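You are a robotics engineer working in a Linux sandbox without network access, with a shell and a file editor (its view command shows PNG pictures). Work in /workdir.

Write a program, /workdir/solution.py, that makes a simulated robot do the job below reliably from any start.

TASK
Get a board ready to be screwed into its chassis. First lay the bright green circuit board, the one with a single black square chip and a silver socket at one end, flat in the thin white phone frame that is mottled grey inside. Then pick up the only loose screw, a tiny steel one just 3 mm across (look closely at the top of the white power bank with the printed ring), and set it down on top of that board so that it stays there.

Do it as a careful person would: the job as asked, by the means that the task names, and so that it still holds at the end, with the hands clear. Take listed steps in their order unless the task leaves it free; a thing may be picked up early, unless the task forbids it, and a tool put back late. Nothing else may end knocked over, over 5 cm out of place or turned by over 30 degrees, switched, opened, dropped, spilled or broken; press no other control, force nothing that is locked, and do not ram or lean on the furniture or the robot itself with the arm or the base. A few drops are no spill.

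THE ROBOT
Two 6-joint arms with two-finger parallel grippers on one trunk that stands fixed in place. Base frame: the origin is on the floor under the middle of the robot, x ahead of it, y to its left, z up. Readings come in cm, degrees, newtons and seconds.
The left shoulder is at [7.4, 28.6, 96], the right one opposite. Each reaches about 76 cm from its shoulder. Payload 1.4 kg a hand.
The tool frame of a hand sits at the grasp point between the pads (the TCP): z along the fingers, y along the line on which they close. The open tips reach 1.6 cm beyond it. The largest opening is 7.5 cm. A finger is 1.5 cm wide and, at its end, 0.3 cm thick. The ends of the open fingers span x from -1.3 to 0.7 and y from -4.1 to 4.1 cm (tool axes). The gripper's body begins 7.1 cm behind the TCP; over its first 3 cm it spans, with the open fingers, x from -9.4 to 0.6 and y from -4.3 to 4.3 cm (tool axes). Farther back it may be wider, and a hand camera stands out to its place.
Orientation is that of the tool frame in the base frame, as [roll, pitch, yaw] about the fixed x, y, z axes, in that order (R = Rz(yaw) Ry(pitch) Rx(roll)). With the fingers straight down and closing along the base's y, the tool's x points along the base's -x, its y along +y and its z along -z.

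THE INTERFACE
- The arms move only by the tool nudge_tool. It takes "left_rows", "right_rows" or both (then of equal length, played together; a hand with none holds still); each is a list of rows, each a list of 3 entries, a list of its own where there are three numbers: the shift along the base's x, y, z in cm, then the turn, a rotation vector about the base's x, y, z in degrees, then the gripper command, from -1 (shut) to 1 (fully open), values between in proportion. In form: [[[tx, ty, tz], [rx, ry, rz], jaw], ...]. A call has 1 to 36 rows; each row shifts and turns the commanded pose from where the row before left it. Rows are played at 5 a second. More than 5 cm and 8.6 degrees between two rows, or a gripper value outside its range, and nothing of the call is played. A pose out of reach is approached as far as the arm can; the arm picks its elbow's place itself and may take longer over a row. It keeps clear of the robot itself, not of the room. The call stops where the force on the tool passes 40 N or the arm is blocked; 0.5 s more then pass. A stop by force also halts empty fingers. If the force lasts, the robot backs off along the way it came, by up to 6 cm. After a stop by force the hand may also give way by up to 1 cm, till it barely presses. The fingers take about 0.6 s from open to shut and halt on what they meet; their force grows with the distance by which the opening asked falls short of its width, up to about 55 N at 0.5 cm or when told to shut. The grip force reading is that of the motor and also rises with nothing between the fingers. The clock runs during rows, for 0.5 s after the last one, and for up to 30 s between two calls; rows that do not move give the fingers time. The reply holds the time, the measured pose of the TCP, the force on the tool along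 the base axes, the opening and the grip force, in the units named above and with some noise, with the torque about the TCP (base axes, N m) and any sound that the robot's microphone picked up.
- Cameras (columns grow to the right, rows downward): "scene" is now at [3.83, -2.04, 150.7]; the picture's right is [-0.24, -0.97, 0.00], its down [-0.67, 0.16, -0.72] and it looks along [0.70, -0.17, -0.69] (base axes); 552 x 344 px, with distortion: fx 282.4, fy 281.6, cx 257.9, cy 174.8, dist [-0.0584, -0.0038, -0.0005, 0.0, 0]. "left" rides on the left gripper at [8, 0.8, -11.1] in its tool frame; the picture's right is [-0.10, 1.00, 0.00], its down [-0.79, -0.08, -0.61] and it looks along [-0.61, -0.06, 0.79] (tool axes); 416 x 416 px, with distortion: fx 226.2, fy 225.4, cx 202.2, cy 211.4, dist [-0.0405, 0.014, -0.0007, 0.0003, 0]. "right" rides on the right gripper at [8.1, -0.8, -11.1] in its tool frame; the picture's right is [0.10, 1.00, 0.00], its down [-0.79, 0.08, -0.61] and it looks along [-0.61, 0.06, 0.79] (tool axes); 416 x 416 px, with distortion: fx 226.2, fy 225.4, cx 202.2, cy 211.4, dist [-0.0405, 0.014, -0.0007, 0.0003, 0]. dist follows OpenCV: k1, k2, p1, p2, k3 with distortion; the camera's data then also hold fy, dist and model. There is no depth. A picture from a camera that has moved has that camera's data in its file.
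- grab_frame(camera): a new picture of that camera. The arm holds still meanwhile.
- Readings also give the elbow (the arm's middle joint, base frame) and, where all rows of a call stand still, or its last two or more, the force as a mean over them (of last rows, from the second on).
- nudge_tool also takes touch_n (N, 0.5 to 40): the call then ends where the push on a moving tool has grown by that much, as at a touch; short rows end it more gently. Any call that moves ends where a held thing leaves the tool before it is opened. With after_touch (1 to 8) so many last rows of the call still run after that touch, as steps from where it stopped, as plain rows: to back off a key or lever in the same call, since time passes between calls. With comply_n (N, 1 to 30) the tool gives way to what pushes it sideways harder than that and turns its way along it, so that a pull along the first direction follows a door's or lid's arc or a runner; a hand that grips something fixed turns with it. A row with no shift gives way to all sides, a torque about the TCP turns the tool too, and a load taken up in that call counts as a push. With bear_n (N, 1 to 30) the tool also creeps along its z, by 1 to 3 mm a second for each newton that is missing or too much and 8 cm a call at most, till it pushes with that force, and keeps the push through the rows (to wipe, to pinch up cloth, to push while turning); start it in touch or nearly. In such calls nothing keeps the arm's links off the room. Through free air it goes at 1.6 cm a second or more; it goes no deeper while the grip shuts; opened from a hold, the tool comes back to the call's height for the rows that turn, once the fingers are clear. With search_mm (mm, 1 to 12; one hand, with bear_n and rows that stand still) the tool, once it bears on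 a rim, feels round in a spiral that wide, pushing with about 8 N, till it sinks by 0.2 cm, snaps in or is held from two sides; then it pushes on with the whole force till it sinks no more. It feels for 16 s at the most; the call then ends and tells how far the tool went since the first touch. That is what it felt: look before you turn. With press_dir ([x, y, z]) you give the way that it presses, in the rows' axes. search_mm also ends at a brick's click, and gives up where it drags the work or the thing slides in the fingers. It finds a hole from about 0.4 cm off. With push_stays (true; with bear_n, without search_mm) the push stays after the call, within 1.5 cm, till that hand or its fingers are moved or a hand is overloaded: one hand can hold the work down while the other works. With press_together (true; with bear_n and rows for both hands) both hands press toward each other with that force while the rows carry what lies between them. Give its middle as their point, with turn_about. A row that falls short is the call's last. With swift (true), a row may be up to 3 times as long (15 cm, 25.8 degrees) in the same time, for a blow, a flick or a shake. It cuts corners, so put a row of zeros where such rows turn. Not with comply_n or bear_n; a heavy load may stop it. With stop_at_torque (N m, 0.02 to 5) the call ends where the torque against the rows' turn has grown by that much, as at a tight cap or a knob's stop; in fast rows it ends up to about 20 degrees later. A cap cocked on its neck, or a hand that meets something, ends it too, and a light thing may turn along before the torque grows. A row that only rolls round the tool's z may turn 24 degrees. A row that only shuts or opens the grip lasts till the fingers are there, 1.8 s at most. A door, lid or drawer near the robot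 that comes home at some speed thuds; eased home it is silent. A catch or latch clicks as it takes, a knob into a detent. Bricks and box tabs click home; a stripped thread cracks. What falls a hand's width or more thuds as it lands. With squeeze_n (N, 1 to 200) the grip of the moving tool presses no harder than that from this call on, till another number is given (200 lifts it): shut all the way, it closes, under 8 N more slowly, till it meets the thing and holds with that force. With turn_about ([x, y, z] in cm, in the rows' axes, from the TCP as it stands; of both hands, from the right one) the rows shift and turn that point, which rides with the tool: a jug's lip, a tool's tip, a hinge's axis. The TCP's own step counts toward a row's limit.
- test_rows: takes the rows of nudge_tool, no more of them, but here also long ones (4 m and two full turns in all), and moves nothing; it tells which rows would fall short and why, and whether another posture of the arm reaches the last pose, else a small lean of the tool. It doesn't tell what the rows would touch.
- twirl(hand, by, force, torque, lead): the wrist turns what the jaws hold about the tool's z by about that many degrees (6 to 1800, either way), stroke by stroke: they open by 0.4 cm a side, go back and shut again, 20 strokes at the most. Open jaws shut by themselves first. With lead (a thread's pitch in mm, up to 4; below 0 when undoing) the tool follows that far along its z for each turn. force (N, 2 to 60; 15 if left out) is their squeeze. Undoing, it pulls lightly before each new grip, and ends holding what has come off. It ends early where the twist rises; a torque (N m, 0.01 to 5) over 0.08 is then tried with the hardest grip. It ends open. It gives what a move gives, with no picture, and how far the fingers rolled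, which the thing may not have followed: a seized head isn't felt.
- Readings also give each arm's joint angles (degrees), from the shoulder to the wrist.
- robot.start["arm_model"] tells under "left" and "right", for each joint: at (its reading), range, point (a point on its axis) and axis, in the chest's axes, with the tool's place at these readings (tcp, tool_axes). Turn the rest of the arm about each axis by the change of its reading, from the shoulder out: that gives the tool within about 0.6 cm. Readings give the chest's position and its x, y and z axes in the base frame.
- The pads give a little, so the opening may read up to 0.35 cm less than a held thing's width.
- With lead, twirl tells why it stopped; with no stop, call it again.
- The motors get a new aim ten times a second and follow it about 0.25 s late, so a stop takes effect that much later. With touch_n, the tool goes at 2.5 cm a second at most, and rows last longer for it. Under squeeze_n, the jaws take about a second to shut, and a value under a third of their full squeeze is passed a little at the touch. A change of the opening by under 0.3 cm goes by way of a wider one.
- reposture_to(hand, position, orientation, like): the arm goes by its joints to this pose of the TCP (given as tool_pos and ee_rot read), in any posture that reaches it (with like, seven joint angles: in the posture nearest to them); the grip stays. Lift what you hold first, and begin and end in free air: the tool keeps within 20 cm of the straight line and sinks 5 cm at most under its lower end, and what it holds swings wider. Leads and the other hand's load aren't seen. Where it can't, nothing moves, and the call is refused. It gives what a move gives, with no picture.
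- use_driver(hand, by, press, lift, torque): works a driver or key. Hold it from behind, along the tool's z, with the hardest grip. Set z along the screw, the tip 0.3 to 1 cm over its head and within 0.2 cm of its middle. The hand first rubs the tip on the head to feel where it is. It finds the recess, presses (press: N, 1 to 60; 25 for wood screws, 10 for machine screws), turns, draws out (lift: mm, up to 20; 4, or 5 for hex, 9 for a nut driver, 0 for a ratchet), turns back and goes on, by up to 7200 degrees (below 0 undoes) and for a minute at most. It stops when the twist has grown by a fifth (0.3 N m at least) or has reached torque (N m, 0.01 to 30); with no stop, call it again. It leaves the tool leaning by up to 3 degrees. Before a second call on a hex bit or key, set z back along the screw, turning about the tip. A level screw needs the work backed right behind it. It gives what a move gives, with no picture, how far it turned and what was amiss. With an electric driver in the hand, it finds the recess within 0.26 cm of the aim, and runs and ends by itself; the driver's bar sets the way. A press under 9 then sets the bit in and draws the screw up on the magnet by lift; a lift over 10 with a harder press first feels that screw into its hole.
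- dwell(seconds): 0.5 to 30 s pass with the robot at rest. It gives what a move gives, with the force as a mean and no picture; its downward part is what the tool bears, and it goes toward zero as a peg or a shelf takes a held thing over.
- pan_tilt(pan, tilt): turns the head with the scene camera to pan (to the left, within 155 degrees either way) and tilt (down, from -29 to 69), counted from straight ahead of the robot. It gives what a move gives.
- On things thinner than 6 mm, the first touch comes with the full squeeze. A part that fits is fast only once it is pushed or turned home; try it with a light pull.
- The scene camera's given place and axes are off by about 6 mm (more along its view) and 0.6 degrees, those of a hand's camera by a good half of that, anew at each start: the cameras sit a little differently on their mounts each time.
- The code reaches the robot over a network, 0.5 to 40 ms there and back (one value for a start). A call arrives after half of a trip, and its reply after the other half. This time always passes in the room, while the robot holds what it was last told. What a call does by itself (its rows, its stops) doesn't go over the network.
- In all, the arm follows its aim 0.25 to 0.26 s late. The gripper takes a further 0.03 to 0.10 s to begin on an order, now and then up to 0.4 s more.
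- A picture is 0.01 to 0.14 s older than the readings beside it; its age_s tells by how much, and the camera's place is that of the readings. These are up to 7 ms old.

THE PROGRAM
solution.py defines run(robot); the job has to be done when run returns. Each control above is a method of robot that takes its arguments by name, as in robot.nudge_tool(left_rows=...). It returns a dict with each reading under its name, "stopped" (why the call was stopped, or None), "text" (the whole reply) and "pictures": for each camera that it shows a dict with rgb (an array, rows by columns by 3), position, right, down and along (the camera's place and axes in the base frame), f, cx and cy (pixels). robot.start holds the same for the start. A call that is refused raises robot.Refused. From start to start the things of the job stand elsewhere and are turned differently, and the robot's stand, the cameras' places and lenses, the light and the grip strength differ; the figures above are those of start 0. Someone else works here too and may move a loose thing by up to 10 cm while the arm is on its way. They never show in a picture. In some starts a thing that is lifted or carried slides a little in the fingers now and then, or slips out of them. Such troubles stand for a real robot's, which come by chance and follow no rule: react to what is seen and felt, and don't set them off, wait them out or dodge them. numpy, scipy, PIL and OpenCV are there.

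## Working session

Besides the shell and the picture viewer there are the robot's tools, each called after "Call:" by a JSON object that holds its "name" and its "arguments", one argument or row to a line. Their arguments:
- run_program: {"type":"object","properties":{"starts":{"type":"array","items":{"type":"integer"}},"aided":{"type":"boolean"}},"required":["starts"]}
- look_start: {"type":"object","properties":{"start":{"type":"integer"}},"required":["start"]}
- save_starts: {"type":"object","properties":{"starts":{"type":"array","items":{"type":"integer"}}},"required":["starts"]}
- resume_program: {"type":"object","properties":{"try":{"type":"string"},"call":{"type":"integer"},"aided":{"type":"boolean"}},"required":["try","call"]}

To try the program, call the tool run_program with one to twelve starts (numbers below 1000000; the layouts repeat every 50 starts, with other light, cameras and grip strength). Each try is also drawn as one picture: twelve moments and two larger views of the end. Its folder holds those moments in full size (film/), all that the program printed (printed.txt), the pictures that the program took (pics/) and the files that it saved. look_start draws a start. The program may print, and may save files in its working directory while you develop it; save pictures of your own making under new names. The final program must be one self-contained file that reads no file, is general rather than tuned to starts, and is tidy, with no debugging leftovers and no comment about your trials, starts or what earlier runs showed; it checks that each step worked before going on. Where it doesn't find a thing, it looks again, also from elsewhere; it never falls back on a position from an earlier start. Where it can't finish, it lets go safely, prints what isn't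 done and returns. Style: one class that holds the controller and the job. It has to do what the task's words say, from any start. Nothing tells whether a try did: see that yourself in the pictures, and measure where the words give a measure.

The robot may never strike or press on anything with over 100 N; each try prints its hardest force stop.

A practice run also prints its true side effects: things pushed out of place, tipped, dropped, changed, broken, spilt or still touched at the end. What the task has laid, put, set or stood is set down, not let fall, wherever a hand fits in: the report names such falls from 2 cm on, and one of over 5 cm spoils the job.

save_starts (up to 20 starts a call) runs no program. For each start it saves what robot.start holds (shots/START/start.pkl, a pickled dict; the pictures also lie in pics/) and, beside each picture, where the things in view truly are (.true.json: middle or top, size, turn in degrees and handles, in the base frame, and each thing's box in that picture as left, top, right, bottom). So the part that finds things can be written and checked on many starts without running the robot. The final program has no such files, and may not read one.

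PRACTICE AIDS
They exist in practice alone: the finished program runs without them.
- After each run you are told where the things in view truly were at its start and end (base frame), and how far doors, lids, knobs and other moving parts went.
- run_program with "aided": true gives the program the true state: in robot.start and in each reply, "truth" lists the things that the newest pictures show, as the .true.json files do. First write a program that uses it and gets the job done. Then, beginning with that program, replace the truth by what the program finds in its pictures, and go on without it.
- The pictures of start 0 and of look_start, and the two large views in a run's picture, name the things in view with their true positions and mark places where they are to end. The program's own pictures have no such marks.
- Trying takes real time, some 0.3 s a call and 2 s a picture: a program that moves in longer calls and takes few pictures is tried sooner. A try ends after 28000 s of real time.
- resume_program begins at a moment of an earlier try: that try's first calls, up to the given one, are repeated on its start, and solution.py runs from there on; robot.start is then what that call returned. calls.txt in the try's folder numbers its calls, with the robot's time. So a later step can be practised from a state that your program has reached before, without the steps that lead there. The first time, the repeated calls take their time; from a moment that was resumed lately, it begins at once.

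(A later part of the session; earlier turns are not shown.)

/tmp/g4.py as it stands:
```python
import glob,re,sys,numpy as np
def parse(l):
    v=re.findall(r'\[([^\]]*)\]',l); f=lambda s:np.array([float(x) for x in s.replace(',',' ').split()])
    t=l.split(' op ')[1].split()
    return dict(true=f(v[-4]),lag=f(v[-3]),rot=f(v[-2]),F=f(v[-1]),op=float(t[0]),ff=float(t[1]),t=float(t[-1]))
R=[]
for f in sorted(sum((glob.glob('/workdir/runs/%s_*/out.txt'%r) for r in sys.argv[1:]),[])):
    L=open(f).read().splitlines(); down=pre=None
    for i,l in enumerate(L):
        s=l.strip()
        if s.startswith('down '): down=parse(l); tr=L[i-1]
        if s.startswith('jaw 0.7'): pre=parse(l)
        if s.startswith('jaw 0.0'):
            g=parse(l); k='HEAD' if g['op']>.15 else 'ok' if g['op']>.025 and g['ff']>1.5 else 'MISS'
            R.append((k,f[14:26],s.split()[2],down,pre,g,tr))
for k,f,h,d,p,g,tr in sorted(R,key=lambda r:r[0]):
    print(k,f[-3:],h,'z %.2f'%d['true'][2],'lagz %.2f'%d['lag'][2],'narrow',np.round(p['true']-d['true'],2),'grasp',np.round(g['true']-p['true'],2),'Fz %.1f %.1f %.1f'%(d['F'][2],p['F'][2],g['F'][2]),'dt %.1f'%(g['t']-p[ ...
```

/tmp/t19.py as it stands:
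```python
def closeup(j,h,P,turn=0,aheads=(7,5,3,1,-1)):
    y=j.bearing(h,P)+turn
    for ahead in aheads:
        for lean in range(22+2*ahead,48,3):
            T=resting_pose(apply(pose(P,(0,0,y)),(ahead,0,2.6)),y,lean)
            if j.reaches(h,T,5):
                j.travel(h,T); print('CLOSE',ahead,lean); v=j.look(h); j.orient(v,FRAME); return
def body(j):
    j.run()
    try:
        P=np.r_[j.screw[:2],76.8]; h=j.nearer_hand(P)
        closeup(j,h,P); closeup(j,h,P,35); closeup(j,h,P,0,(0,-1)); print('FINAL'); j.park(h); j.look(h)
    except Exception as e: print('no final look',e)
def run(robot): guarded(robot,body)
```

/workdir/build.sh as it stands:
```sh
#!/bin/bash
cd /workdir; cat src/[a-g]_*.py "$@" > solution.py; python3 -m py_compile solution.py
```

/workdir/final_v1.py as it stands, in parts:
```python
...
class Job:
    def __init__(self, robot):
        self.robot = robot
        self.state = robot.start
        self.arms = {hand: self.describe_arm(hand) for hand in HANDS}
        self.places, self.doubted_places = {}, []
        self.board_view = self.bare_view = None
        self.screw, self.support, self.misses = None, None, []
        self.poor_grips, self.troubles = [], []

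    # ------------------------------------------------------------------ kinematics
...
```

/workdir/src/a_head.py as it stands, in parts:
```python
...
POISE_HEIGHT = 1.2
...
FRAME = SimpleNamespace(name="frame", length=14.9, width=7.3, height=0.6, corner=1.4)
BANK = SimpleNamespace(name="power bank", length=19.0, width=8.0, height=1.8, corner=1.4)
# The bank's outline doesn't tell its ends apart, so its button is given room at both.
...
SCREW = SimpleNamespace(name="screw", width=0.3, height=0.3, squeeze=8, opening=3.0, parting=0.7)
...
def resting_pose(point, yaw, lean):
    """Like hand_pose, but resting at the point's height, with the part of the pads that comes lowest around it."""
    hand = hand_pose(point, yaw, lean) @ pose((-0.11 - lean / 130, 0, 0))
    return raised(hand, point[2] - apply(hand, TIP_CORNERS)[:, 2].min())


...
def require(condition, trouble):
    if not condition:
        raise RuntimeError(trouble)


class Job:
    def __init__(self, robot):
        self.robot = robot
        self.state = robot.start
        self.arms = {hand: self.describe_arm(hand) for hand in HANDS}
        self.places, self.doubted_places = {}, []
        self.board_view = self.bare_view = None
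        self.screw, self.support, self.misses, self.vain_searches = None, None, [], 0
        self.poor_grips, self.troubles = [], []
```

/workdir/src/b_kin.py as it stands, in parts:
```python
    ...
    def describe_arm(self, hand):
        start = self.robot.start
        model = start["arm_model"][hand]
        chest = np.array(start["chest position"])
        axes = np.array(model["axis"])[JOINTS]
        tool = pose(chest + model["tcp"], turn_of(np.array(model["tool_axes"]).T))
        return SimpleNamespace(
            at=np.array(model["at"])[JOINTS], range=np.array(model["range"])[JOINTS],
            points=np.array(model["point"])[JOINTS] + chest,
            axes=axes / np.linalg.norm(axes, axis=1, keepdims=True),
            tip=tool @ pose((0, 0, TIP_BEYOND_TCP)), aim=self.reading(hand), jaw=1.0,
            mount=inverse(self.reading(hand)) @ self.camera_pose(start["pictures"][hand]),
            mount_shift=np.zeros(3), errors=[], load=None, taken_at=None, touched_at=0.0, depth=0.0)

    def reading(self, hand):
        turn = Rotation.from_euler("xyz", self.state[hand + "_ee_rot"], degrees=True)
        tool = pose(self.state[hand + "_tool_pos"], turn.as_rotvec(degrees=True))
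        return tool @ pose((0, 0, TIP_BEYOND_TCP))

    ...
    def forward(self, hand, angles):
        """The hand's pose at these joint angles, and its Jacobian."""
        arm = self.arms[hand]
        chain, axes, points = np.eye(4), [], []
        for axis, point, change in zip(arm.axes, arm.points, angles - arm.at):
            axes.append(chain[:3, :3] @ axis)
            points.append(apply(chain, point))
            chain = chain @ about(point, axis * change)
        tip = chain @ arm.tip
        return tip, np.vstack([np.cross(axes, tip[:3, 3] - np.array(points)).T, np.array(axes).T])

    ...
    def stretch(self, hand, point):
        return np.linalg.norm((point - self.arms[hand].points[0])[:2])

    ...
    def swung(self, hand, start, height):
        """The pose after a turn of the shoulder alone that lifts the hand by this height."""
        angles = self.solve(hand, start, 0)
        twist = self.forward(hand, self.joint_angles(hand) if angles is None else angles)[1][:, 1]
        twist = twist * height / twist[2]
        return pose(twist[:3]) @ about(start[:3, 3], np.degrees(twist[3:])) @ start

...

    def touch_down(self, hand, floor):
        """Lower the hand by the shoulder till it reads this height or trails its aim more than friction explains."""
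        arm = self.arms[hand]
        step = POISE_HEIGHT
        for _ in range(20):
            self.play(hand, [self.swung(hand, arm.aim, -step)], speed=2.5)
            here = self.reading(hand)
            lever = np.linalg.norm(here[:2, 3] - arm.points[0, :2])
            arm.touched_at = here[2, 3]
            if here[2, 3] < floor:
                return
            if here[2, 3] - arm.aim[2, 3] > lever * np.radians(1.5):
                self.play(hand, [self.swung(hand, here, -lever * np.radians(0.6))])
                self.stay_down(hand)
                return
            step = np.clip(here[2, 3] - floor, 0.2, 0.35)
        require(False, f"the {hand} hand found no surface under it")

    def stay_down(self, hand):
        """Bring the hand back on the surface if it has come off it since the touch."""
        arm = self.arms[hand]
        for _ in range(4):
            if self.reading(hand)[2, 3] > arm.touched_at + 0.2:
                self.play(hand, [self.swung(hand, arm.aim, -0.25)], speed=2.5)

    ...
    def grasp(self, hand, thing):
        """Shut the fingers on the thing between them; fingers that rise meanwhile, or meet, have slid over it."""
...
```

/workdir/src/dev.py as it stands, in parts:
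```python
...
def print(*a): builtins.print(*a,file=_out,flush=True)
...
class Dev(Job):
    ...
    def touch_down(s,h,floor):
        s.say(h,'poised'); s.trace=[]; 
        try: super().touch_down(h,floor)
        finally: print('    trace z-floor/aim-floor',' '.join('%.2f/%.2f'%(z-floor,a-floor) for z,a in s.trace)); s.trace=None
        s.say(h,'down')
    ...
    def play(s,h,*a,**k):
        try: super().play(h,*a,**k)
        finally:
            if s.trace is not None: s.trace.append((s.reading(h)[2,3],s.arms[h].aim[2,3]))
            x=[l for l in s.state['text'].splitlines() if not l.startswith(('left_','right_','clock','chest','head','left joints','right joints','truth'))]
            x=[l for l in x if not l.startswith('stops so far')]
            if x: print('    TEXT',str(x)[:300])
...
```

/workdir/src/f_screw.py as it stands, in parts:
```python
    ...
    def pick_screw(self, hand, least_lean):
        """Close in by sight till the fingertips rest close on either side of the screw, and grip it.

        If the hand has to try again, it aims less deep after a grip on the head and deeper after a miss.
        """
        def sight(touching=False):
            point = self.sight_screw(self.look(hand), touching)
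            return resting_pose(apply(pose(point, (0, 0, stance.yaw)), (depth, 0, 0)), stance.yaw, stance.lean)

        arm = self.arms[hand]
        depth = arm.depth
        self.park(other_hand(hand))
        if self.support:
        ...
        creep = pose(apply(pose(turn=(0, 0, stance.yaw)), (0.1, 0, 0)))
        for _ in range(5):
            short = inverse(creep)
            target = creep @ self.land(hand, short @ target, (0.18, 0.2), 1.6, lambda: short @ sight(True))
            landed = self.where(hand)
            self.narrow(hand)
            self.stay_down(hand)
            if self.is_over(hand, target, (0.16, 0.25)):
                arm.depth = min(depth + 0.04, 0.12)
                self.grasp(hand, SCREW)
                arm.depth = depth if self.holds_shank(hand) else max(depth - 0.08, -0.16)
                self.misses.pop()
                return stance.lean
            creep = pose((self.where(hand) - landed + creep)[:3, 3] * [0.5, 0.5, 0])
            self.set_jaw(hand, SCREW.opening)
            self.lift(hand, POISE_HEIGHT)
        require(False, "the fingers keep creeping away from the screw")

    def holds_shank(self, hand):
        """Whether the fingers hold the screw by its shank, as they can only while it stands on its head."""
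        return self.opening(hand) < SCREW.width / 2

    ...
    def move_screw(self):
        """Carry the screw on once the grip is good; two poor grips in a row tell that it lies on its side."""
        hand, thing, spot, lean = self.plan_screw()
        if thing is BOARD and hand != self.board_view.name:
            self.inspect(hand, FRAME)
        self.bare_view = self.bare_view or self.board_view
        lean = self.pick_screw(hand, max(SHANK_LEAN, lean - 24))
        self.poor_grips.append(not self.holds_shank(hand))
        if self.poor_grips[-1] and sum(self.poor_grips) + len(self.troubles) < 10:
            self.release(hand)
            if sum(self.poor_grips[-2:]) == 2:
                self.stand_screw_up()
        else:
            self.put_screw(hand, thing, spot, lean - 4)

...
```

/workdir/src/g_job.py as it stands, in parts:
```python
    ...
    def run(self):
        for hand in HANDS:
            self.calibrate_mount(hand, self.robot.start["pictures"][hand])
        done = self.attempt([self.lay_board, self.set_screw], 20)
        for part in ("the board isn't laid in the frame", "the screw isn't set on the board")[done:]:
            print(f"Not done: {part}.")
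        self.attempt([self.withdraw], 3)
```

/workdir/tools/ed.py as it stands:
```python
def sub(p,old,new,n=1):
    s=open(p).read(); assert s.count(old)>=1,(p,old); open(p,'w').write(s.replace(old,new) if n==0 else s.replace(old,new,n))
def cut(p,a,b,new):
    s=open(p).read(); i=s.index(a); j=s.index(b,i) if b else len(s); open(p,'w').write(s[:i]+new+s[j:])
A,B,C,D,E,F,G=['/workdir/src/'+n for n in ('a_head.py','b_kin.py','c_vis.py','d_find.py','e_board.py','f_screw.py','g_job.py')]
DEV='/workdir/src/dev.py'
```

```bash
cd /workdir && grep -H "CYCLE\|Traceback" runs/065_*/out.txt | sed 's/runs.065_start//; s/.out.txt:CYCLE//; s/FAIL the_fingers_missed_the_screw/MISS/; s/  */ /g' | cut -c1-170
```

```text
178 l bank L0 22 X 0.39 Y -0.02 pre 0.74(3s) > 0.00/0 rise 0.05 MISS -> tilt 0 off 0.8
178 l bank L0 20 L 20 X 0.21 Y 0.14 pre 0.80(4s) > 0.08/5 rise 0.01 put 44 -> tilt 0 off 0.5
178 l bank L0 22 L 22 X 0.37 Y -0.00 pre 0.69(6s) > 0.03/15 rise 0.01 put 46 -> tilt 0 off 0.5
178 l bank L0 14 L 14 X 0.25 Y 0.07 pre 0.75(3s) > 0.06/9 rise -0.01 put 38 -> tilt 0 off 0.5
178 l bank L0 14 L 14 X 0.28 Y 0.01 pre 0.74(12s) > 0.06/10 rise 0.00 put 38 -> tilt 0 off 5.1
178 l wood L0 20 X 0.58 Y 0.16 pre 0.74(4s) > 0.00/0 rise 0.02 MISS -> tilt 0 off 3.3
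178 l wood L0 14 L 14 X 0.01 Y 0.18 pre 0.70(3s) > 0.03/13 rise 0.03 put 38 DROP -> tilt 0 off 2.9
178 r wood L0 22 L 22 X 0.15 Y -0.14 pre 0.77(5s) > 0.06/9 rise 0.01 put 46 -> tilt 0 off 0.3
178 l wood L0 20 X 0.08 Y 0.07 pre 0.77(3s) > 0.00/0 rise 0.06 MISS -> tilt 0 off 2.6
178 l wood L0 20 X 0.01 Y 0.03 pre 0.72(6s) > 0.00/0 rise 0.00 MISS -> tilt 0 off 2.5
178 l wood L0 22 L 22 X 0.15 Y 0.03 pre 0.80(4s) > 0.10/5 rise 0.00 put 46 -> tilt 0 off 3.3
178 l wood L0 20 L 20 X 0.14 Y -0.03 pre 0.80(3s) > 0.08/5 rise -0.02 put 44 -> tilt 0 off 3.4
179 l bank L0 20 L 20 X 0.28 Y -0.17 pre 0.78(3s) > 0.09/6 rise 0.00 put 44 -> tilt 0 off 0.2
179 l bank L0 14 L 16 X 0.33 Y 0.18 pre 0.78(4s) > 0.06/8 rise 0.05 put 40 -> tilt 0 off 0.3
179 l bank L0 20 L 20 X 0.39 Y -0.06 pre 0.69(3s) > 0.03/16 rise 0.00 put 44 -> tilt 0 off 0.2
179 l bank L0 22 X 0.39 Y -0.09 pre 0.75(4s) > 0.00/0 rise 0.15 MISS -> tilt 0 off 0.4
179 l bank L0 20 X 0.43 Y -0.12 pre 0.72(16s) > 0.00/0 rise 0.01 MISS TROUBLE the left hand can't reach its goal
180 l bank L0 22 FAIL the_screw_is_no_longer_where_it_was -> tilt 0 off 9.1
180 l bank L0 22 X 0.77 Y -0.06 pre 0.78(5s) > 0.00/0 rise -0.01 MISS -> tilt 0 off 0.3
180 l bank L0 22 X 0.77 Y -0.04 pre 0.75(11s) > 0.00/0 rise -0.00 MISS -> tilt 0 off 1.3
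180 l bank L0 22 X 0.75 Y 0.08 pre 0.80(4s) > 0.00/0 rise 0.01 MISS -> tilt 0 off 0.2
180 l bank L0 20 X 0.74 Y -0.02 pre 0.72(10s) > 0.00/0 rise 0.00 MISS -> tilt 0 off 0.3
180 l bank L0 22 X 0.70 Y -0.06 pre 0.80(4s) > 0.00/0 rise 0.02 MISS -> tilt 0 off 0.3
180 l bank L0 20 X 0.07 Y -0.03 pre 0.80(4s) > 0.00/0 rise -0.01 MISS -> tilt 0 off 2.3
180 l bank L0 22 FAIL he_fingers_have_no_room_around_the_screw -> tilt 0 off 0.5
180 l bank L0 22 FAIL he_fingers_have_no_room_around_the_screw -> tilt 0 off 1.7
180 l bank L0 22 X 0.86 Y -0.04 pre 0.74(11s) > 0.00/0 rise 0.00 MISS -> tilt 0 off 0.1
180 l bank L0 14 X 0.80 Y -0.05 pre 0.80(3s) > 0.00/0 rise -0.01 MISS -> tilt 0 off 0.2
180 l bank L0 20 X 0.79 Y -0.06 pre 0.70(13s) > 0.00/0 rise 0.00 MISS -> tilt 0 off 0.4
181 l bank L0 22 L 22 X 0.43 Y -0.08 pre 0.74(3s) > 0.04/12 rise 0.00 put 46 -> tilt 0 off 0.3
181 l bank L0 22 L 22 X 0.24 Y -0.09 pre 0.70(9s) > 0.04/14 rise 0.00 put 46 -> tilt 0 off 0.3
181 l bank L0 14 X 0.37 Y -0.08 pre 0.70(8s) > 0.00/1 rise 0.02 MISS -> tilt 0 off 0.4
181 l bank L0 22 FAIL t_hand_doesn't_come_down_where_it_should -> tilt 0 off 0.3
181 l bank L0 22 X 0.71 Y 0.01 pre 0.74(14s) > 0.00/0 rise 0.01 MISS -> tilt 0 off 0.2
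181 l bank L0 20 FAIL t_hand_doesn't_come_down_where_it_should -> tilt 0 off 0.3
181 l bank L0 22 X 1.12 Y -0.15 pre 0.78(4s) > 0.00/0 rise 0.00 MISS -> tilt 0 off 0.3
181 l bank L0 20 X 0.68 Y -0.05 pre 0.81(16s) > 0.04/0 rise 0.01 MISS -> tilt 0 off 0.5
181 l bank L0 14 X 0.61 Y 0.04 pre 0.78(10s) > 0.00/0 rise -0.01 MISS -> tilt 0 off 0.4
181 l bank L0 14 X 0.91 Y 0.01 pre 0.81(15s) > 0.00/0 rise 0.00 MISS -> tilt 0 off 0.4
181 l bank L0 22 X 1.03 Y -0.07 pre 0.74(4s) > 0.00/0 rise 0.01 MISS -> tilt 0 off 0.4
181 l bank L0 22 X 1.34 Y -0.02 pre 0.70(9s) > 0.00/22 rise -0.01 MISS -> tilt 0 off 0.4
182 l bank L0 22 L 22 X 0.37 Y -0.10 pre 0.72(5s) > 0.04/11 rise 0.00 put 46 -> tilt 0 off 0.1
182 l bank L0 20 L 20 X 0.24 Y -0.24 pre 0.69(3s) > 0.04/15 rise 0.00 put 44 -> tilt 0 off 0.2
182 l bank L0 14 L 14 X 0.15 Y -0.10 pre 0.78(3s) > 0.07/7 rise 0.00 put 38 -> tilt 0 off 0.3
182 l bank L0 22 L 22 X 0.53 Y 0.11 pre 0.75(4s) > 0.06/8 rise 0.03 put 46 -> tilt 0 off 1.3
182 l wood L0 22 FAIL the_screw_is_no_longer_where_it_was -> tilt 0 off 9.5
182 l wood L0 14 X 0.39 Y -0.09 pre 0.76(8s) > 0.00/0 rise 0.14 MISS -> tilt 0 off 0.5
182 r wood L0 20 L 26 X 0.40 Y 0.03 pre 0.76(3s) > 0.07/7 rise 0.02 put 46 DROP -> tilt 0 off 0.9
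182 r wood L0 22 L 22 X 0.23 Y -0.11 pre 0.75(5s) > 0.06/10 rise 0.02 put 46 -> tilt 0 off 0.4
182 l wood L0 14 L 14 X 0.17 Y -0.15 pre 0.76(6s) > 0.07/8 rise -0.01 put 38 -> tilt 0 off 1.0
182 l wood L0 14 L 14 X 0.08 Y -0.14 pre 0.76(5s) > 0.07/8 rise 0.00 put 38 -> tilt 0 off 1.2
182 l wood L0 20 L 20 X -0.00 Y -0.17 pre 0.75(6s) > 0.06/9 rise 0.01 put 44 -> tilt 0 off 1.2
182 r wood L0 20 L 20 X 0.22 Y 0.17 pre 0.73(6s) > 0.04/11 rise 0.03 put 44 -> tilt 0 off 0.6
183 l bank L0 14 X 0.21 Y -0.16 pre 0.75(3s) > 0.00/0 rise 0.21 MISS -> tilt 0 off 0.6
183 l bank L0 22 X 0.40 Y -0.08 pre 0.69(6s) > 0.00/10 rise 0.08 MISS -> tilt 116 off 1.2
183 l bank STAND 1 X 0.26 Y 0.14 pre 0.72(6s) > 0.00/0 rise 0.00 MISS -> tilt 116 off 0.2
183 l bank STAND 0 X 0.35 Y 0.09 pre 0.72(7s) > 0.21/19 rise -0.01 -> tilt 116 off 0.4
183 l wood STAND 1 X 0.59 Y 0.12 pre 0.75(5s) > 0.00/0 rise -0.00 MISS -> tilt 116 off 0.5
183 l wood STAND 0 X 0.28 Y -0.05 pre 0.72(8s) > 0.21/22 rise -0.00 -> tilt 116 off 0.6
183 l wood STAND 1 X 0.49 Y -0.09 pre 0.72(6s) > 0.21/22 rise 0.03 -> tilt 0 off 2.1
183 l wood L0 22 X 0.16 Y 0.00 pre 0.78(6s) > 0.00/1 rise -0.01 MISS -> tilt 0 off 0.2
183 l wood L0 20 L 20 X 0.27 Y -0.21 pre 0.69(10s) > 0.03/15 rise -0.00 put 44 -> tilt 0 off 0.2
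183 l bank L0 20 X 0.23 Y -0.10 pre 0.75(4s) > 0.00/0 rise 0.08 MISS -> tilt 0 off 0.3
183 l bank L0 14 L 14 X 0.12 Y -0.08 pre 0.78(6s) > 0.09/6 rise 0.00 put 38 -> tilt 0 off 0.3
183 l bank L0 22 L 22 X 0.40 Y -0.08 pre 0.72(8s) > 0.06/10 rise 0.01 put 46 -> tilt 0 off 0.4
184 l bank L0 14 L 14 X 0.27 Y -0.01 pre 0.78(8s) > 0.08/6 rise -0.01 put 38 -> tilt 0 off 0.5
184 l bank L0 20 L 20 X 0.18 Y 0.09 pre 0.72(4s) > 0.04/11 rise 0.00 put 44 -> tilt 0 off 0.5
184 l bank L0 20 L 20 X 0.22 Y 0.06 pre 0.80(4s) > 0.08/6 rise 0.00 put 44 -> tilt 0 off 0.5
184 l bank L0 14 X 0.40 Y -0.07 pre 0.76(5s) > 0.02/6 rise 0.03 MISS -> tilt 0 off 0.4
184 l bank L0 20 X 0.36 Y -0.12 pre 0.72(4s) > 0.00/9 rise 0.14 MISS -> tilt 0 off 0.6
184 l bank L0 20 X 0.51 Y 0.01 pre 0.78(4s) > 0.00/1 rise 0.09 MISS -> tilt 0 off 0.8
184 l bank L0 14 X 0.54 Y -0.11 pre 0.76(3s) > 0.00/0 rise 0.34 MISS -> tilt 0 off 0.5
184 l bank L0 14 L 14 X 0.31 Y -0.20 pre 0.80(3s) > 0.08/6 rise 0.00 put 38 -> tilt 0 off 0.2
184 r wood L0 14 X 0.39 Y -0.14 pre 0.76(6s) > 0.00/57 rise 0.03 MISS -> tilt 0 off 0.2
184 l wood L0 14 L 14 X 0.46 Y -0.02 pre 0.70(3s) > 0.20/25 rise 0.00 HEAD -> tilt 0 off 0.0
184 l wood L0 22 L 22 X 0.28 Y 0.05 pre 0.80(4s) > 0.06/3 rise -0.00 put 46 DROP -> tilt 116 off 0.4
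184 r wood STAND 1 X 0.24 Y -0.01 pre 0.78(9s) > 0.00/0 rise 0.01 MISS -> tilt 115 off 1.0
185 l bank L0 14 FAIL the_screw_is_no_longer_where_it_was -> tilt 0 off 6.5
185 l bank L0 20 X 0.45 Y -0.05 pre 0.80(5s) > 0.00/0 rise -0.04 MISS -> tilt 0 off 0.3
185 l bank L0 22 L 22 X 0.45 Y -0.18 pre 0.80(4s) > 0.08/4 rise -0.00 put 46 -> tilt 0 off 0.5
185 l bank L0 20 L 20 X 0.31 Y 0.06 pre 0.76(9s) > 0.08/8 rise 0.00 put 44 -> tilt 0 off 0.5
185 l bank L0 22 L 22 X 0.53 Y -0.20 pre 0.76(6s) > 0.08/8 rise 0.00 put 46 -> tilt 0 off 0.5
185 l bank L0 22 L 22 X 0.47 Y -0.18 pre 0.76(8s) > 0.08/7 rise 0.01 put 46 -> tilt 0 off 0.5
185 l wood L0 14 L 14 X 0.35 Y -0.05 pre 0.72(11s) > 0.08/9 rise -0.00 put 38 DROP -> tilt 0 off 0.5
185 r wood L0 14 L 14 X 0.12 Y -0.08 pre 0.72(3s) > 0.08/10 rise 0.00 put 38 -> tilt 0 off 0.2
185 r wood L0 14 L 14 X 0.10 Y -0.09 pre 0.80(4s) > 0.08/4 rise 0.02 put 38 -> tilt 0 off 0.1
185 r wood L0 22 L 22 X 0.29 Y -0.12 pre 0.80(4s) > 0.08/6 rise 0.00 put 46 -> tilt 0 off 0.1
185 l wood L0 14 X 0.34 Y -0.02 pre 0.80(11s) > 0.00/0 rise 0.19 MISS -> tilt 0 off 0.4
185 l wood L0 14 L 14 X 0.52 Y 0.02 pre 0.72(6s) > 0.23/20 rise 0.02 HEAD -> tilt 0 off 0.5
```

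```bash
cd /workdir && seg(){ f=runs/$1/out.txt; a=$(grep -n CYCLE $f | sed -n "$2p" | cut -d: -f1); b=$(grep -n CYCLE $f | sed -n "$3p" | cut -d: -f1); sed -n "${a},${b}p" $f | grep -v "poised\|TEXT" | cut -c1-200 | sed 's/board\[[^ ]*, [^ ]*, [^ ]*//; s/power bank//'; }; seg 065_start181 4 5 | head -70
```

```text
CYCLE l bank L0 22  FAIL t_hand_doesn't_come_down_where_it_should -> tilt 0 off 0.3
  look#43 left t=432 
    spot  [43.77  9.39 76.  ] 89.6 err [ 0.69 -0.3   0.   -0.44] q [28.6 28.4 90.6 44.9 90.4 -0.9]
    jaw 3.0 l true [42.75 10.15 86.27] lag [ 0.15  0.52 -0.02] [ 0.3  0.9 -0.4] F [1.03, -0.2, -1.7] op 3.0 0.2  433.8
  look#44 left t=436  screw[43.9, 12.1, 77.9]/-89.0/0
    spot  [43.5   9.54 76.  ] 90.3 err [ 0.53  0.21  0.   -0.4 ] q [ 25.1  28.9 101.7  22.6  88.8  -1.2]
    specks bank 22.1@[44.1 11.3] 7.6@[44.4  0.7] 6.0@[40.2  2.2]
    trace z-floor/aim-floor 2.62/1.60 2.34/1.25 1.96/0.90 1.80/0.55 2.04/1.35 2.03/1.10 1.97/0.85
    down l true [44.43 11.58 78.4 ] lag [0.41 0.13 1.12] [-0.3 -0.4 -0.2] F [-1.4, 0.1, 1.8] op 3.0 0.0  453.4
  look#45 left t=453 
    spot  [43.34  9.54 76.  ] 90.0 err [ 0.66  1.5   0.   -0.41] q [ 25.4  32.5 105.   20.6  89.3  -0.6]
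    specks bank 18.6@[44.  11.2] 4.0@[40.   2.2] 3.8@[42.9  0.7]
    sighted miss [-0.54  0.42 -0.17]
    trace z-floor/aim-floor 2.69/1.60 2.21/1.25 1.99/0.90 1.81/0.55 2.02/1.37 2.03/1.12 2.02/0.87 1.76/0.62
    down l true [43.85 11.62 78.18] lag [0.38 0.24 1.14] [-0.3 -0.3 -0.1] F [-2.2, 1.1, 1.3] op 3.0 0.0  473.4
  look#46 left t=473 
    spot  [43.36  9.56 76.  ] 89.9 err [ 0.86  1.89  0.   -0.4 ] q [ 25.9  31.5 107.5  18.7  89.9  -0.2]
    specks bank 11.5@[44.1 11.3] 4.6@[40.   2.2] 4.6@[44.4  1.7]
    sighted miss [ 0.23  0.19 -0.27]
    trace z-floor/aim-floor 2.86/1.60 3.09/2.41 3.12/2.16 3.03/1.91
    down l true [44.58 11.14 79.45] lag [0.43 0.25 1.12] [-0.3 -0.4 -0.2] F [-2.5, 0.2, 1.2] op 3.0 0.0  489.5
  look#47 left t=490 
    spot  [43.11  9.5  76.  ] 89.9 err [ 0.57  2.83  0.   -0.54] q [ 26.1  29.7 107.8  17.4  90.2   0.1]
    specks bank 13.5@[43.9 11.2] 4.4@[44.1  0.8] 4.1@[45.1 10.3]
    sighted miss [-2.19  0.07 -0.5 ]
    trace z-floor/aim-floor 2.80/1.60 2.95/2.37
    down l true [42.78 11.95 79.38] lag [0.11 0.44 0.58] [ 0.1  0.4 -0.1] F [-3.3, -0.1, -0.4] op 3.0 0.0  504.1
  look#48 left t=504 
    spot  [43.43  9.6  76.  ] 90.1 err [ 0.89  1.84  0.   -0.58] q [ 26.5  26.  113.6  15.2  90.7  -0.1]
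    specks bank 13.6@[43.9 11.4] 5.6@[42.4  1. ] 5.2@[44.  1.]
    sighted miss [-0.72 -0.06 -1.11]
    trace z-floor/aim-floor 2.73/1.60 3.01/2.30 2.99/2.05 2.92/1.80
    down l true [42.71 12.17 79.34] lag [0.39 0.37 1.12] [-0.3 -0.2 -0.3] F [-3.4, 0.1, 0.5] op 3.0 0.0  523.6
  look#49 left t=524 
    spot  [43.4   9.59 76.  ] 90.0 err [ 0.86  1.73  0.   -0.49] q [ 25.8  26.1 113.2  16.2  89.8  -0.3]
    specks bank 8.8@[43.9 11.3] 7.1@[40.   2.2] 5.9@[40.4  1. ]
    sighted miss [-0.76  0.11 -1.21]
    trace z-floor/aim-floor 2.83/1.60 3.04/2.40 3.02/2.15
    down l true [42.53 12.18 79.45] lag [0.25 0.48 0.87] [-0.2  0.3 -0.3] F [-2.8, 0.8, 0.3] op 3.0 0.0  538.9
  look#50 left t=539 
    spot  [43.41  9.59 76.  ] 90.0 err [ 0.87  1.85  0.   -0.51] q [ 25.9  25.7 113.9  15.7  89.6  -0.6]
    specks bank 14.8@[44.  11.3] 7.5@[44.2  0.9] 6.8@[42.8 12.6]
    sighted miss [-0.5   0.03 -1.31]
    landed miss [-0.01  0.04  1.4 ] [-0.4 -0.5 -0.5] l true [42.53 12.18 79.42] lag [0.25 0.48 0.87] [-0.2  0.3 -0.3] F [-2.8, 0.8, 0.3] op 3.0 0.0  538.9
    jaw 1.2 l true [42.55 12.18 79.42] lag [0.28 0.48 0.88] [-0.2  0.2 -0.3] F [-3.13, 1.03, 0.49] op 1.11 0.1  541.7
    jaw 0.7 l true [42.56 12.18 79.42] lag [0.29 0.48 0.88] [-0.2  0.2 -0.3] F [-3.0, 1.32, 0.46] op 0.59 0.1  542.9
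    jaw 1.1 l true [42.56 12.18 79.43] lag [0.29 0.48 0.89] [-0.2  0.2 -0.3] F [-2.94, 1.13, 0.36] op 1.11 0.1  544.0
    jaw 0.7 l true [42.57 12.18 79.43] lag [0.3  0.48 0.89] [-0.2  0.2 -0.3] F [-3.22, 0.91, 0.45] op 0.63 0.0  545.1
    jaw 1.2 l true [42.58 12.18 79.43] lag [0.31 0.48 0.89] [-0.2  0.2 -0.3] F [-2.95, 1.29, 0.25] op 1.22 0.1  546.3
    jaw 0.7 l true [42.58 12.16 79.44] lag [0.31 0.46 0.9 ] [-0.2  0.2 -0.3] F [-1.18, 0.26, 0.52] op 0.81 0.0  547.6
    jaw 1.1 l true [42.6  12.18 79.44] lag [0.33 0.48 0.9 ] [-0.2  0.2 -0.3] F [-3.27, 1.29, 0.33] op 1.15 0.0  548.8
    jaw 0.7 l true [42.6  12.17 79.44] lag [0.33 0.47 0.9 ] [-0.2  0.2 -0.3] F [-1.54, 0.47, 0.45] op 0.67 0.0  549.9
    jaw 1.2 l true [42.6  12.16 79.44] lag [0.33 0.46 0.9 ] [-0.2  0.2 -0.3] F [-1.36, 0.28, 0.18] op 1.18 0.1  551.1
    jaw 0.7 l true [42.6  12.16 79.44] lag [0.33 0.46 0.9 ] [-0.2  0.2 -0.3] F [-1.61, 0.42, 0.32] op 0.74 0.1  552.4
    jaw 0.0 l true [42.53 12.15 79.34] lag [0.36 0.41 1.04] [-0.2  0.1 -0.4] F [-1.26, 0.25, 0.68] op 0.0 0.0  554.7
    jaw 0.7 l true [42.56 12.18 79.35] lag [0.38 0.44 1.05] [-0.2  0.  -0.3] F [-1.44, 0.77, 1.35] op 0.59 0.0  555.9
  look#51 left t=561 
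    spot  [43.7   9.42 76.  ] 89.6 err [ 0.9   0.41  0.   -0.39] q [29.1 25.2 94.5 42.2 98.4 27.4]
  look#52 left t=564  screw[43.9, 12.1, 77.9]/-89.0/0
    spot  [43.04  9.46 76.  ] 90.4 err [ 0.94  3.15  0.   -0.83] q [ 28.1  31.2 100.4  16.5 104.2  24.1]
    specks bank 20.7@[43.9 11.2] 2.9@[44.4  1.9] 2.6@[45.4 14.4]
FOUND [43.81 11.22 77.8 ] 
  look#53 left t=567  screw[43.9, 12.1, 77.9]/-89.0/0
CYCLE l bank L0 22  X 0.71 Y 0.01 pre 0.74(14s) > 0.00/0 rise 0.01 FAIL the_fingers_missed_the_screw -> tilt 0 off 0.2
```

```bash
cd /workdir && cat > /tmp/g5.py <<'E'
import glob,re,sys,numpy as np
exec(open('/tmp/g4.py').read().split('R=[]')[0])
for f in sorted(sum((glob.glob('/workdir/runs/%s_*/out.txt'%r) for r in sys.argv[1:]),[])):
    L=open(f).read().splitlines(); R={'l':[],'r':[]}
    for i,l in enumerate(L):
        s=l.strip()
        if s.startswith('poised'): p=parse(l); h=s.split()[1]
        if s.startswith('trace'):
            t=np.array([[float(x) for x in w.split('/')] for w in s.split()[2:]])
            if len(t)<2: continue
            lever=np.hypot(p['true'][0]-7.4,p['true'][1]-(28.6 if h=='l' else -28.6)); k=np.degrees(1/lever)
            R[h].append((p['lag'][2]*k,(t[0,0]-t[0,1])*k,(t[1,0]-t[1,1])*k if t[1,1]<t[0,1] else np.nan))
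    o=f[14:26]
    for h in 'lr':
        if R[h]: a=np.array(R[h]); o+=' | %s n%3d poise %5.2f first %s second %s'%(h,len(a),np.median(a[:,0]),np.percentile(a[:,1],[10,50,90]).round(2),np.nanpercentile(a[:,2],[10,50]).round(2))
    print(o)
E
python3 /tmp/g5.py 052 063 064 065 2>/dev/null
```

```text
052_start100 | l n  6 poise -0.46 first [0.34 0.57 0.81] second [0.62 0.67] | r n  5 poise  0.30 first [0.36 0.67 0.99] second [0.46 0.6 ]
052_start101 | l n  3 poise  0.40 first [0.43 0.56 0.79] second [0.68 0.73] | r n  2 poise  0.21 first [0.39 0.49 0.59] second [0.37 0.48]
052_start106 | l n  6 poise  0.13 first [0.46 0.55 0.71] second [0.62 0.73] | r n  8 poise  0.15 first [0.43 0.88 0.98] second [0.67 1.24]
052_start107 | l n  3 poise -0.03 first [0.48 0.55 1.  ] second [0.62 0.63] | r n  6 poise  0.23 first [0.54 0.79 0.9 ] second [0.72 0.88]
052_start109 | l n  7 poise -0.03 first [0.18 0.47 0.6 ] second [0.39 0.65]
052_start110 | l n  7 poise -0.19 first [0.53 0.58 0.76] second [0.69 0.81] | r n  8 poise  0.13 first [0.37 0.6  0.74] second [0.42 0.65]
052_start111 | l n  8 poise -0.58 first [0.32 0.39 0.49] second [0.73 0.9 ] | r n  3 poise  0.79 first [0.75 0.8  1.08] second [0.85 1.01]
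052_start114 | l n  8 poise -0.14 first [0.15 0.24 0.35] second [0.57 0.67] | r n  3 poise  0.36 first [0.53 0.87 0.92] second [0.57 0.58]
052_start117 | l n  6 poise -0.82 first [0.14 0.22 0.28] second [0.51 0.62] | r n  3 poise  0.70 first [0.45 1.16 1.25] second [0.63 1.07]
052_start120 | l n  3 poise  0.46 first [0.67 0.84 0.9 ] second [0.79 0.95] | r n  4 poise  0.01 first [0.22 0.48 0.6 ] second [0.39 0.59]
052_start131 | l n  3 poise  0.15 first [0.62 0.79 0.84] second [0.72 0.89] | r n  2 poise  0.15 first [0.35 0.42 0.5 ] second [0.4  0.42]
052_start87/ | l n  3 poise  0.25 first [0.65 0.65 0.67] second [0.72 0.74] | r n  5 poise  0.18 first [0.22 0.3  0.35] second [0.32 0.41]
063_start162 | l n 13 poise -0.41 first [0.34 0.53 0.72] second [0.47 0.61]
063_start163 | l n  2 poise -0.10 first [0.53 0.54 0.56] second [0.69 0.7 ]
063_start164 | l n 22 poise -0.52 first [0.18 0.35 1.24] second [0.45 0.6 ] | r n  3 poise  0.34 first [0.59 0.65 0.77] second [0.58 0.6 ]
063_start165 | l n 25 poise -0.10 first [0.58 0.74 0.94] second [0.72 0.83] | r n 13 poise -0.49 first [0.25 0.4  0.61] second [0.51 0.6 ]
063_start166 | l n 32 poise -0.59 first [0.14 0.37 0.58] second [0.59 0.8 ] | r n  9 poise  0.08 first [0.55 0.72 0.78] second [0.63 0.67]
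063_start167 | l n 35 poise -0.59 first [-0.45  0.34  0.94] second [-0.36  0.68] | r n  7 poise  0.10 first [0.25 0.52 0.76] second [0.25 0.37]
063_start168 | l n 30 poise -0.20 first [-0.02  0.48  0.72] second [-0.16  0.64] | r n  2 poise -0.17 first [0.55 0.59 0.63] second [0.57 0.63]
063_start169 | l n  8 poise -0.15 first [0.26 0.51 0.63] second [0.55 0.78]
064_start170 | l n 27 poise -0.47 first [0.04 0.38 1.11] second [0.5  0.82] | r n 11 poise -0.01 first [0.35 0.48 0.61] second [0.73 0.79]
064_start171 | l n  7 poise -0.47 first [0.37 0.61 0.71] second [0.47 0.62]
064_start172 | l n 34 poise -0.72 first [0.09 0.24 0.82] second [0.52 0.63] | r n  5 poise  0.12 first [0.43 0.49 0.56] second [0.34 0.46]
064_start173 | l n 39 poise -0.47 first [-0.1   0.28  0.49] second [0.13 0.64] | r n 13 poise -0.44 first [0.19 0.49 0.72] second [0.38 0.86]
064_start174 | l n 19 poise -0.58 first [0.45 0.56 0.67] second [0.69 0.86] | r n  4 poise  0.13 first [0.57 0.67 0.81] second [0.76 0.83]
064_start175 | l n 36 poise -0.74 first [-0.06  0.29  0.47] second [0.39 0.74] | r n  6 poise  0.08 first [0.29 0.56 0.6 ] second [0.67 0.95]
064_start176 | l n  3 poise -0.32 first [0.4  0.47 0.7 ] second [0.66 0.84]
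064_start177 | l n 45 poise -0.60 first [0.2  0.44 0.73] second [0.53 0.82] | r n  2 poise -0.06 first [0.66 0.7  0.74] second [0.77 0.78]
065_start178 | l n 57 poise -0.29 first [0.29 0.79 1.08] second [0.27 0.73] | r n  2 poise  0.12 first [0.46 0.49 0.53] second [0.5  0.65]
065_start179 | l n 14 poise -0.74 first [0.39 0.53 0.77] second [0.48 0.6 ]
065_start180 | l n 27 poise  0.59 first [0.76 1.08 1.45] second [0.69 1.13]
065_start181 | l n 58 poise  0.86 first [0.97 1.77 2.35] second [0.75 1.18]
065_start182 | l n 28 poise -0.49 first [-0.1   0.47  0.65] second [-0.06  0.51] | r n 10 poise  0.33 first [0.67 0.76 1.  ] second [0.56 0.69]
065_start183 | l n 32 poise  0.15 first [0.28 0.58 0.89] second [0.34 0.66]
065_start184 | l n 27 poise -0.48 first [0.12 0.26 0.47] second [0.15 0.65] | r n  4 poise  0.27 first [0.32 0.47 0.63] second [0.41 0.65]
065_start185 | l n 22 poise -0.35 first [0.28 0.45 0.69] second [0.57 0.72] | r n  8 poise  0.24 first [0.27 0.43 0.68] second [0.46 0.49]
```

```bash
cd /workdir && seg(){ f=runs/$1/out.txt; a=$(grep -n CYCLE $f | sed -n "$2p" | cut -d: -f1); b=$(grep -n CYCLE $f | sed -n "$3p" | cut -d: -f1); sed -n "${a},${b}p" $f | grep -v "poised\|TEXT" | cut -c1-200 | sed 's/board\[[^ ]*, [^ ]*, [^ ]*//; s/power bank//'; }; seg 065_start180 1 2 | head -50; grep "trace" runs/065_start181/out.txt | head -12
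```

```text
CYCLE l bank L0 22  FAIL the_screw_is_no_longer_where_it_was -> tilt 0 off 9.1
  look#8 left t=35 
    spot  [48.51 10.42 76.  ] 92.6 err [ 0.84 -4.97  0.    0.19] q [25.  42.8 70.8 53.5 88.8 -0.1]
    jaw 3.0 l true [47.73 10.11 85.31] lag [ 0.07 -0.17 -0.43] [ 0.2  0.1 -0.1] F [4.92, -2.62, -0.19] op 3.01 0.0  36.5
  look#9 left t=40  screw[50.0, 3.1, 77.9]/-90.0/0
    spot  [46.78 10.58 76.  ] 92.1 err [ 1.09 -2.03  0.   -0.16] q [29.1 38.7 99.4 -0.5 87.3  1.1]
    specks bank 23.1@[49.2  3.6] 5.1@[47.7  1.9] 4.1@[50.3  3.5]
  look#10 left t=42 
    spot  [46.05 11.15 76.  ] 92.1 err [ 1.1  -1.95  0.   -0.38] q [ 30.6  34.5 108.   -8.   88.5   1.5]
    specks bank 7.9@[42.9  6.2] 5.6@[48.5  4.1] 3.8@[42.8  4.2]
    trace z-floor/aim-floor 2.21/1.60 1.67/1.25 1.41/0.90 0.96/0.55 0.87/0.20 0.85/-0.15 0.84/-0.50 0.88/0.32
    down l true [48.52  4.1  77.5 ] lag [ 0.17 -0.15  0.56] [-0.4 -0.6 -0.1] F [-1.6, 1.3, 1.6] op 3.01 0.2  53.2
  look#11 left t=53 
    spot  [47.83 10.2  76.  ] 91.5 err [ 1.27 -2.26  0.    0.39] q [ 30.8  36.3 111.4 -10.   88.9   1.5]
    specks bank 16.0@[49.9  3.4] 6.2@[44.9  1.5] 4.0@[45.8  1.4]
    sighted miss [ 1.06 -0.18 -1.09]
    trace z-floor/aim-floor 2.26/1.60 1.77/1.25 1.63/0.90 1.62/0.55 1.61/0.20 1.65/1.07
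    down l true [50.07  3.28 78.27] lag [ 0.13 -0.21  0.58] [-0.4 -0.6 -0.2] F [-0.6, 1.1, 1.7] op 3.01 0.1  67.7
  look#12 left t=68 
    spot  [48.34  9.51 76.  ] 92.1 err [ 1.18 -2.09  0.    0.6 ] q [ 30.6  38.9 107.   -9.   88.5   1.4]
    specks bank 8.2@[50.4  3. ] 6.7@[48.1  0.6] 3.6@[45.6  0.8]
    sighted miss [-0.31  0.04 -0.07]
    landed miss [ 0.17 -0.05  0.27] [-0.1 -0.2 -0.2] l true [50.07  3.28 78.49] lag [ 0.13 -0.21  0.58] [-0.4 -0.6 -0.2] F [-0.6, 1.1, 1.7] op 3.01 0.1  67.7
    jaw 1.2 l true [50.07  3.29 78.48] lag [ 0.13 -0.2   0.57] [-0.4 -0.6 -0.2] F [0.08, 0.31, 0.85] op 1.22 0.0  69.2
    jaw 0.7 l true [50.06  3.26 78.48] lag [ 0.12 -0.23  0.57] [-0.4 -0.6 -0.2] F [0.4, 0.2, 1.28] op 0.82 0.1  70.5
    jaw 1.1 l true [50.08  3.29 78.48] lag [ 0.14 -0.2   0.57] [-0.4 -0.6 -0.2] F [0.24, -0.18, 0.98] op 1.12 0.1  71.6
    jaw 0.7 l true [50.09  3.29 78.49] lag [ 0.15 -0.2   0.58] [-0.3 -0.7 -0.1] F [0.48, -0.09, 1.06] op 0.78 0.1  72.7
    jaw 0.0 l true [50.07  3.27 78.48] lag [ 0.13 -0.22  0.57] [-0.3 -0.7 -0.1] F [0.13, 0.25, 1.32] op 0.0 0.1  74.0
    jaw 0.7 l true [50.1   3.28 78.49] lag [ 0.16 -0.21  0.58] [-0.3 -0.7 -0.1] F [1.27, -0.31, 0.64] op 0.61 0.0  75.4
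  look#13 left t=81 
    spot  [48.66 10.39 76.  ] 93.1 err [ 0.35 -4.18  0.    0.23] q [26.7 38.5 77.2 49.1 96.3 27.5]
  look#14 left t=83  screw[50.1, 3.1, 77.9]/-90.0/0
    spot  [48.17 10.05 76.  ] 92.7 err [ 0.84 -1.65  0.    0.38] q [ 24.9  42.   84.4  24.7 102.3  23.9]
    specks bank 33.5@[50.7  3.2] 4.7@[49.4 11.9] 4.6@[49.8  2.4]
FOUND [50.65  3.21 77.8 ] 
  look#15 left t=87  screw[50.1, 3.1, 77.9]/-90.0/0
CYCLE l bank L0 22  X 0.77 Y -0.06 pre 0.78(5s) > 0.00/0 rise -0.01 FAIL the_fingers_missed_the_screw -> tilt 0 off 0.3
    trace z-floor/aim-floor 2.10/1.60 1.71/1.25 1.66/0.90 1.64/0.55 1.60/0.20 1.69/1.17
    trace z-floor/aim-floor 1.92/1.60 1.83/1.25 1.80/0.90 1.75/0.55 1.81/1.31
    trace z-floor/aim-floor 2.04/1.60 1.77/1.25 1.77/0.90 1.74/0.55 1.79/1.30
    trace z-floor/aim-floor 2.34/1.60 1.70/1.25 1.65/0.90 1.64/0.55 1.74/1.21
    trace z-floor/aim-floor 2.14/1.60 1.84/1.25 1.65/0.90 1.62/0.55 1.60/0.20 1.70/1.17
    trace z-floor/aim-floor 2.28/1.60 2.31/1.25 2.29/0.90 2.36/1.86
    trace z-floor/aim-floor 2.28/1.60 1.79/1.25 1.77/0.90 1.74/0.55 1.78/1.29
    trace z-floor/aim-floor 2.24/1.60 1.82/1.25 1.79/0.90 1.77/0.55 1.82/1.32
    trace z-floor/aim-floor 2.33/1.60 2.32/1.25 2.31/0.90 2.38/1.87
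    trace z-floor/aim-floor 2.36/1.60 1.91/1.25 1.77/0.90 1.76/0.55 1.82/1.31
    trace z-floor/aim-floor 2.35/1.60 2.01/1.25 1.98/0.90 1.96/0.55 2.08/1.51
    trace z-floor/aim-floor 2.51/1.60 2.02/1.25 1.94/0.90 1.90/0.55 2.01/1.46
```

```bash
cd /workdir && python3 - <<'E'
exec(open('tools/ed.py').read())
cut(B,'''    def touch_down(self''','''    def stay_down''','''    def touch_down(self, hand, floor):
        """Lower the hand by the shoulder till it reads this height or trails its aim more than it does in free air."""
        arm = self.arms[hand]
        step, least_lag = POISE_HEIGHT, np.inf
        for _ in range(20):
            self.play(hand, [self.swung(hand, arm.aim, -step)], speed=2.5)
            here = self.reading(hand)
            arm.touched_at = here[2, 3]
            if here[2, 3] < floor:
                return
            lag, per_degree = here[2, 3] - arm.aim[2, 3], np.radians(self.stretch(hand, here[:3, 3]))
            least_lag = min(lag, least_lag)
            if lag > max(1.5 * per_degree, least_lag + 0.5):
                self.play(hand, [self.swung(hand, here, -max(0.6 * per_degree, least_lag - 0.1))])
                self.stay_down(hand)
                return
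            step = np.clip(here[2, 3] - floor, 0.2, 0.35)
        require(False, f"the {hand} hand found no surface under it")

''')
sub(A,'''(-0.11 - lean / 130, 0, 0)''','''(-lean / 93, 0, 0)''')
sub(A,'''touched_at=0.0, depth=0.0)''','''touched_at=0.0)''') if 'depth=0.0' in open(A).read() else sub(B,'''touched_at=0.0, depth=0.0)''','''touched_at=0.0)''')
sub(F,'''        If the hand has to try again, it aims less deep after a grip on the head and deeper after a miss.
''','''        After some vain grips in a row, the hand aims a little short of the screw and beyond it by turns.
''')
sub(F,'''        arm = self.arms[hand]
        depth = arm.depth
''','''        depth = (0, 0, -0.1, 0.1)[self.vain_grips % 4]
''')
sub(F,'''                arm.depth = min(depth + 0.04, 0.12)
                self.grasp(hand, SCREW)
                arm.depth = depth if self.holds_shank(hand) else max(depth - 0.08, -0.16)
''','''                self.vain_grips += 1
                self.grasp(hand, SCREW)
                if self.holds_shank(hand):
                    self.vain_grips = 0
''')
sub(A,'''        self.screw, self.support, self.misses, self.vain_searches = None, None, [], 0
''','''        self.screw, self.support, self.misses = None, None, []
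        self.vain_searches = self.vain_grips = 0
''')
sub(F,'''len(self.troubles) < 10''','''len(self.troubles) < 16''')
sub(G,'''> 5:''','''> 8:''')
sub(G,'''self.set_screw], 20)''','''self.set_screw], 25)''')
E
grep -n "depth" src/*.py | grep -v dev; ./build.sh src/dev.py /tmp/t19.py
```

```text
src/b_kin.py:178:    def land(self, hand, target, tolerance, depth, sight=None):
src/b_kin.py:184:            self.touch_down(hand, aim[2, 3] - depth)
src/f_screw.py:216:            return resting_pose(apply(pose(point, (0, 0, stance.yaw)), (depth, 0, 0)), stance.yaw, stance.lean)
src/f_screw.py:218:        depth = (0, 0, -0.1, 0.1)[self.vain_grips % 4]
```

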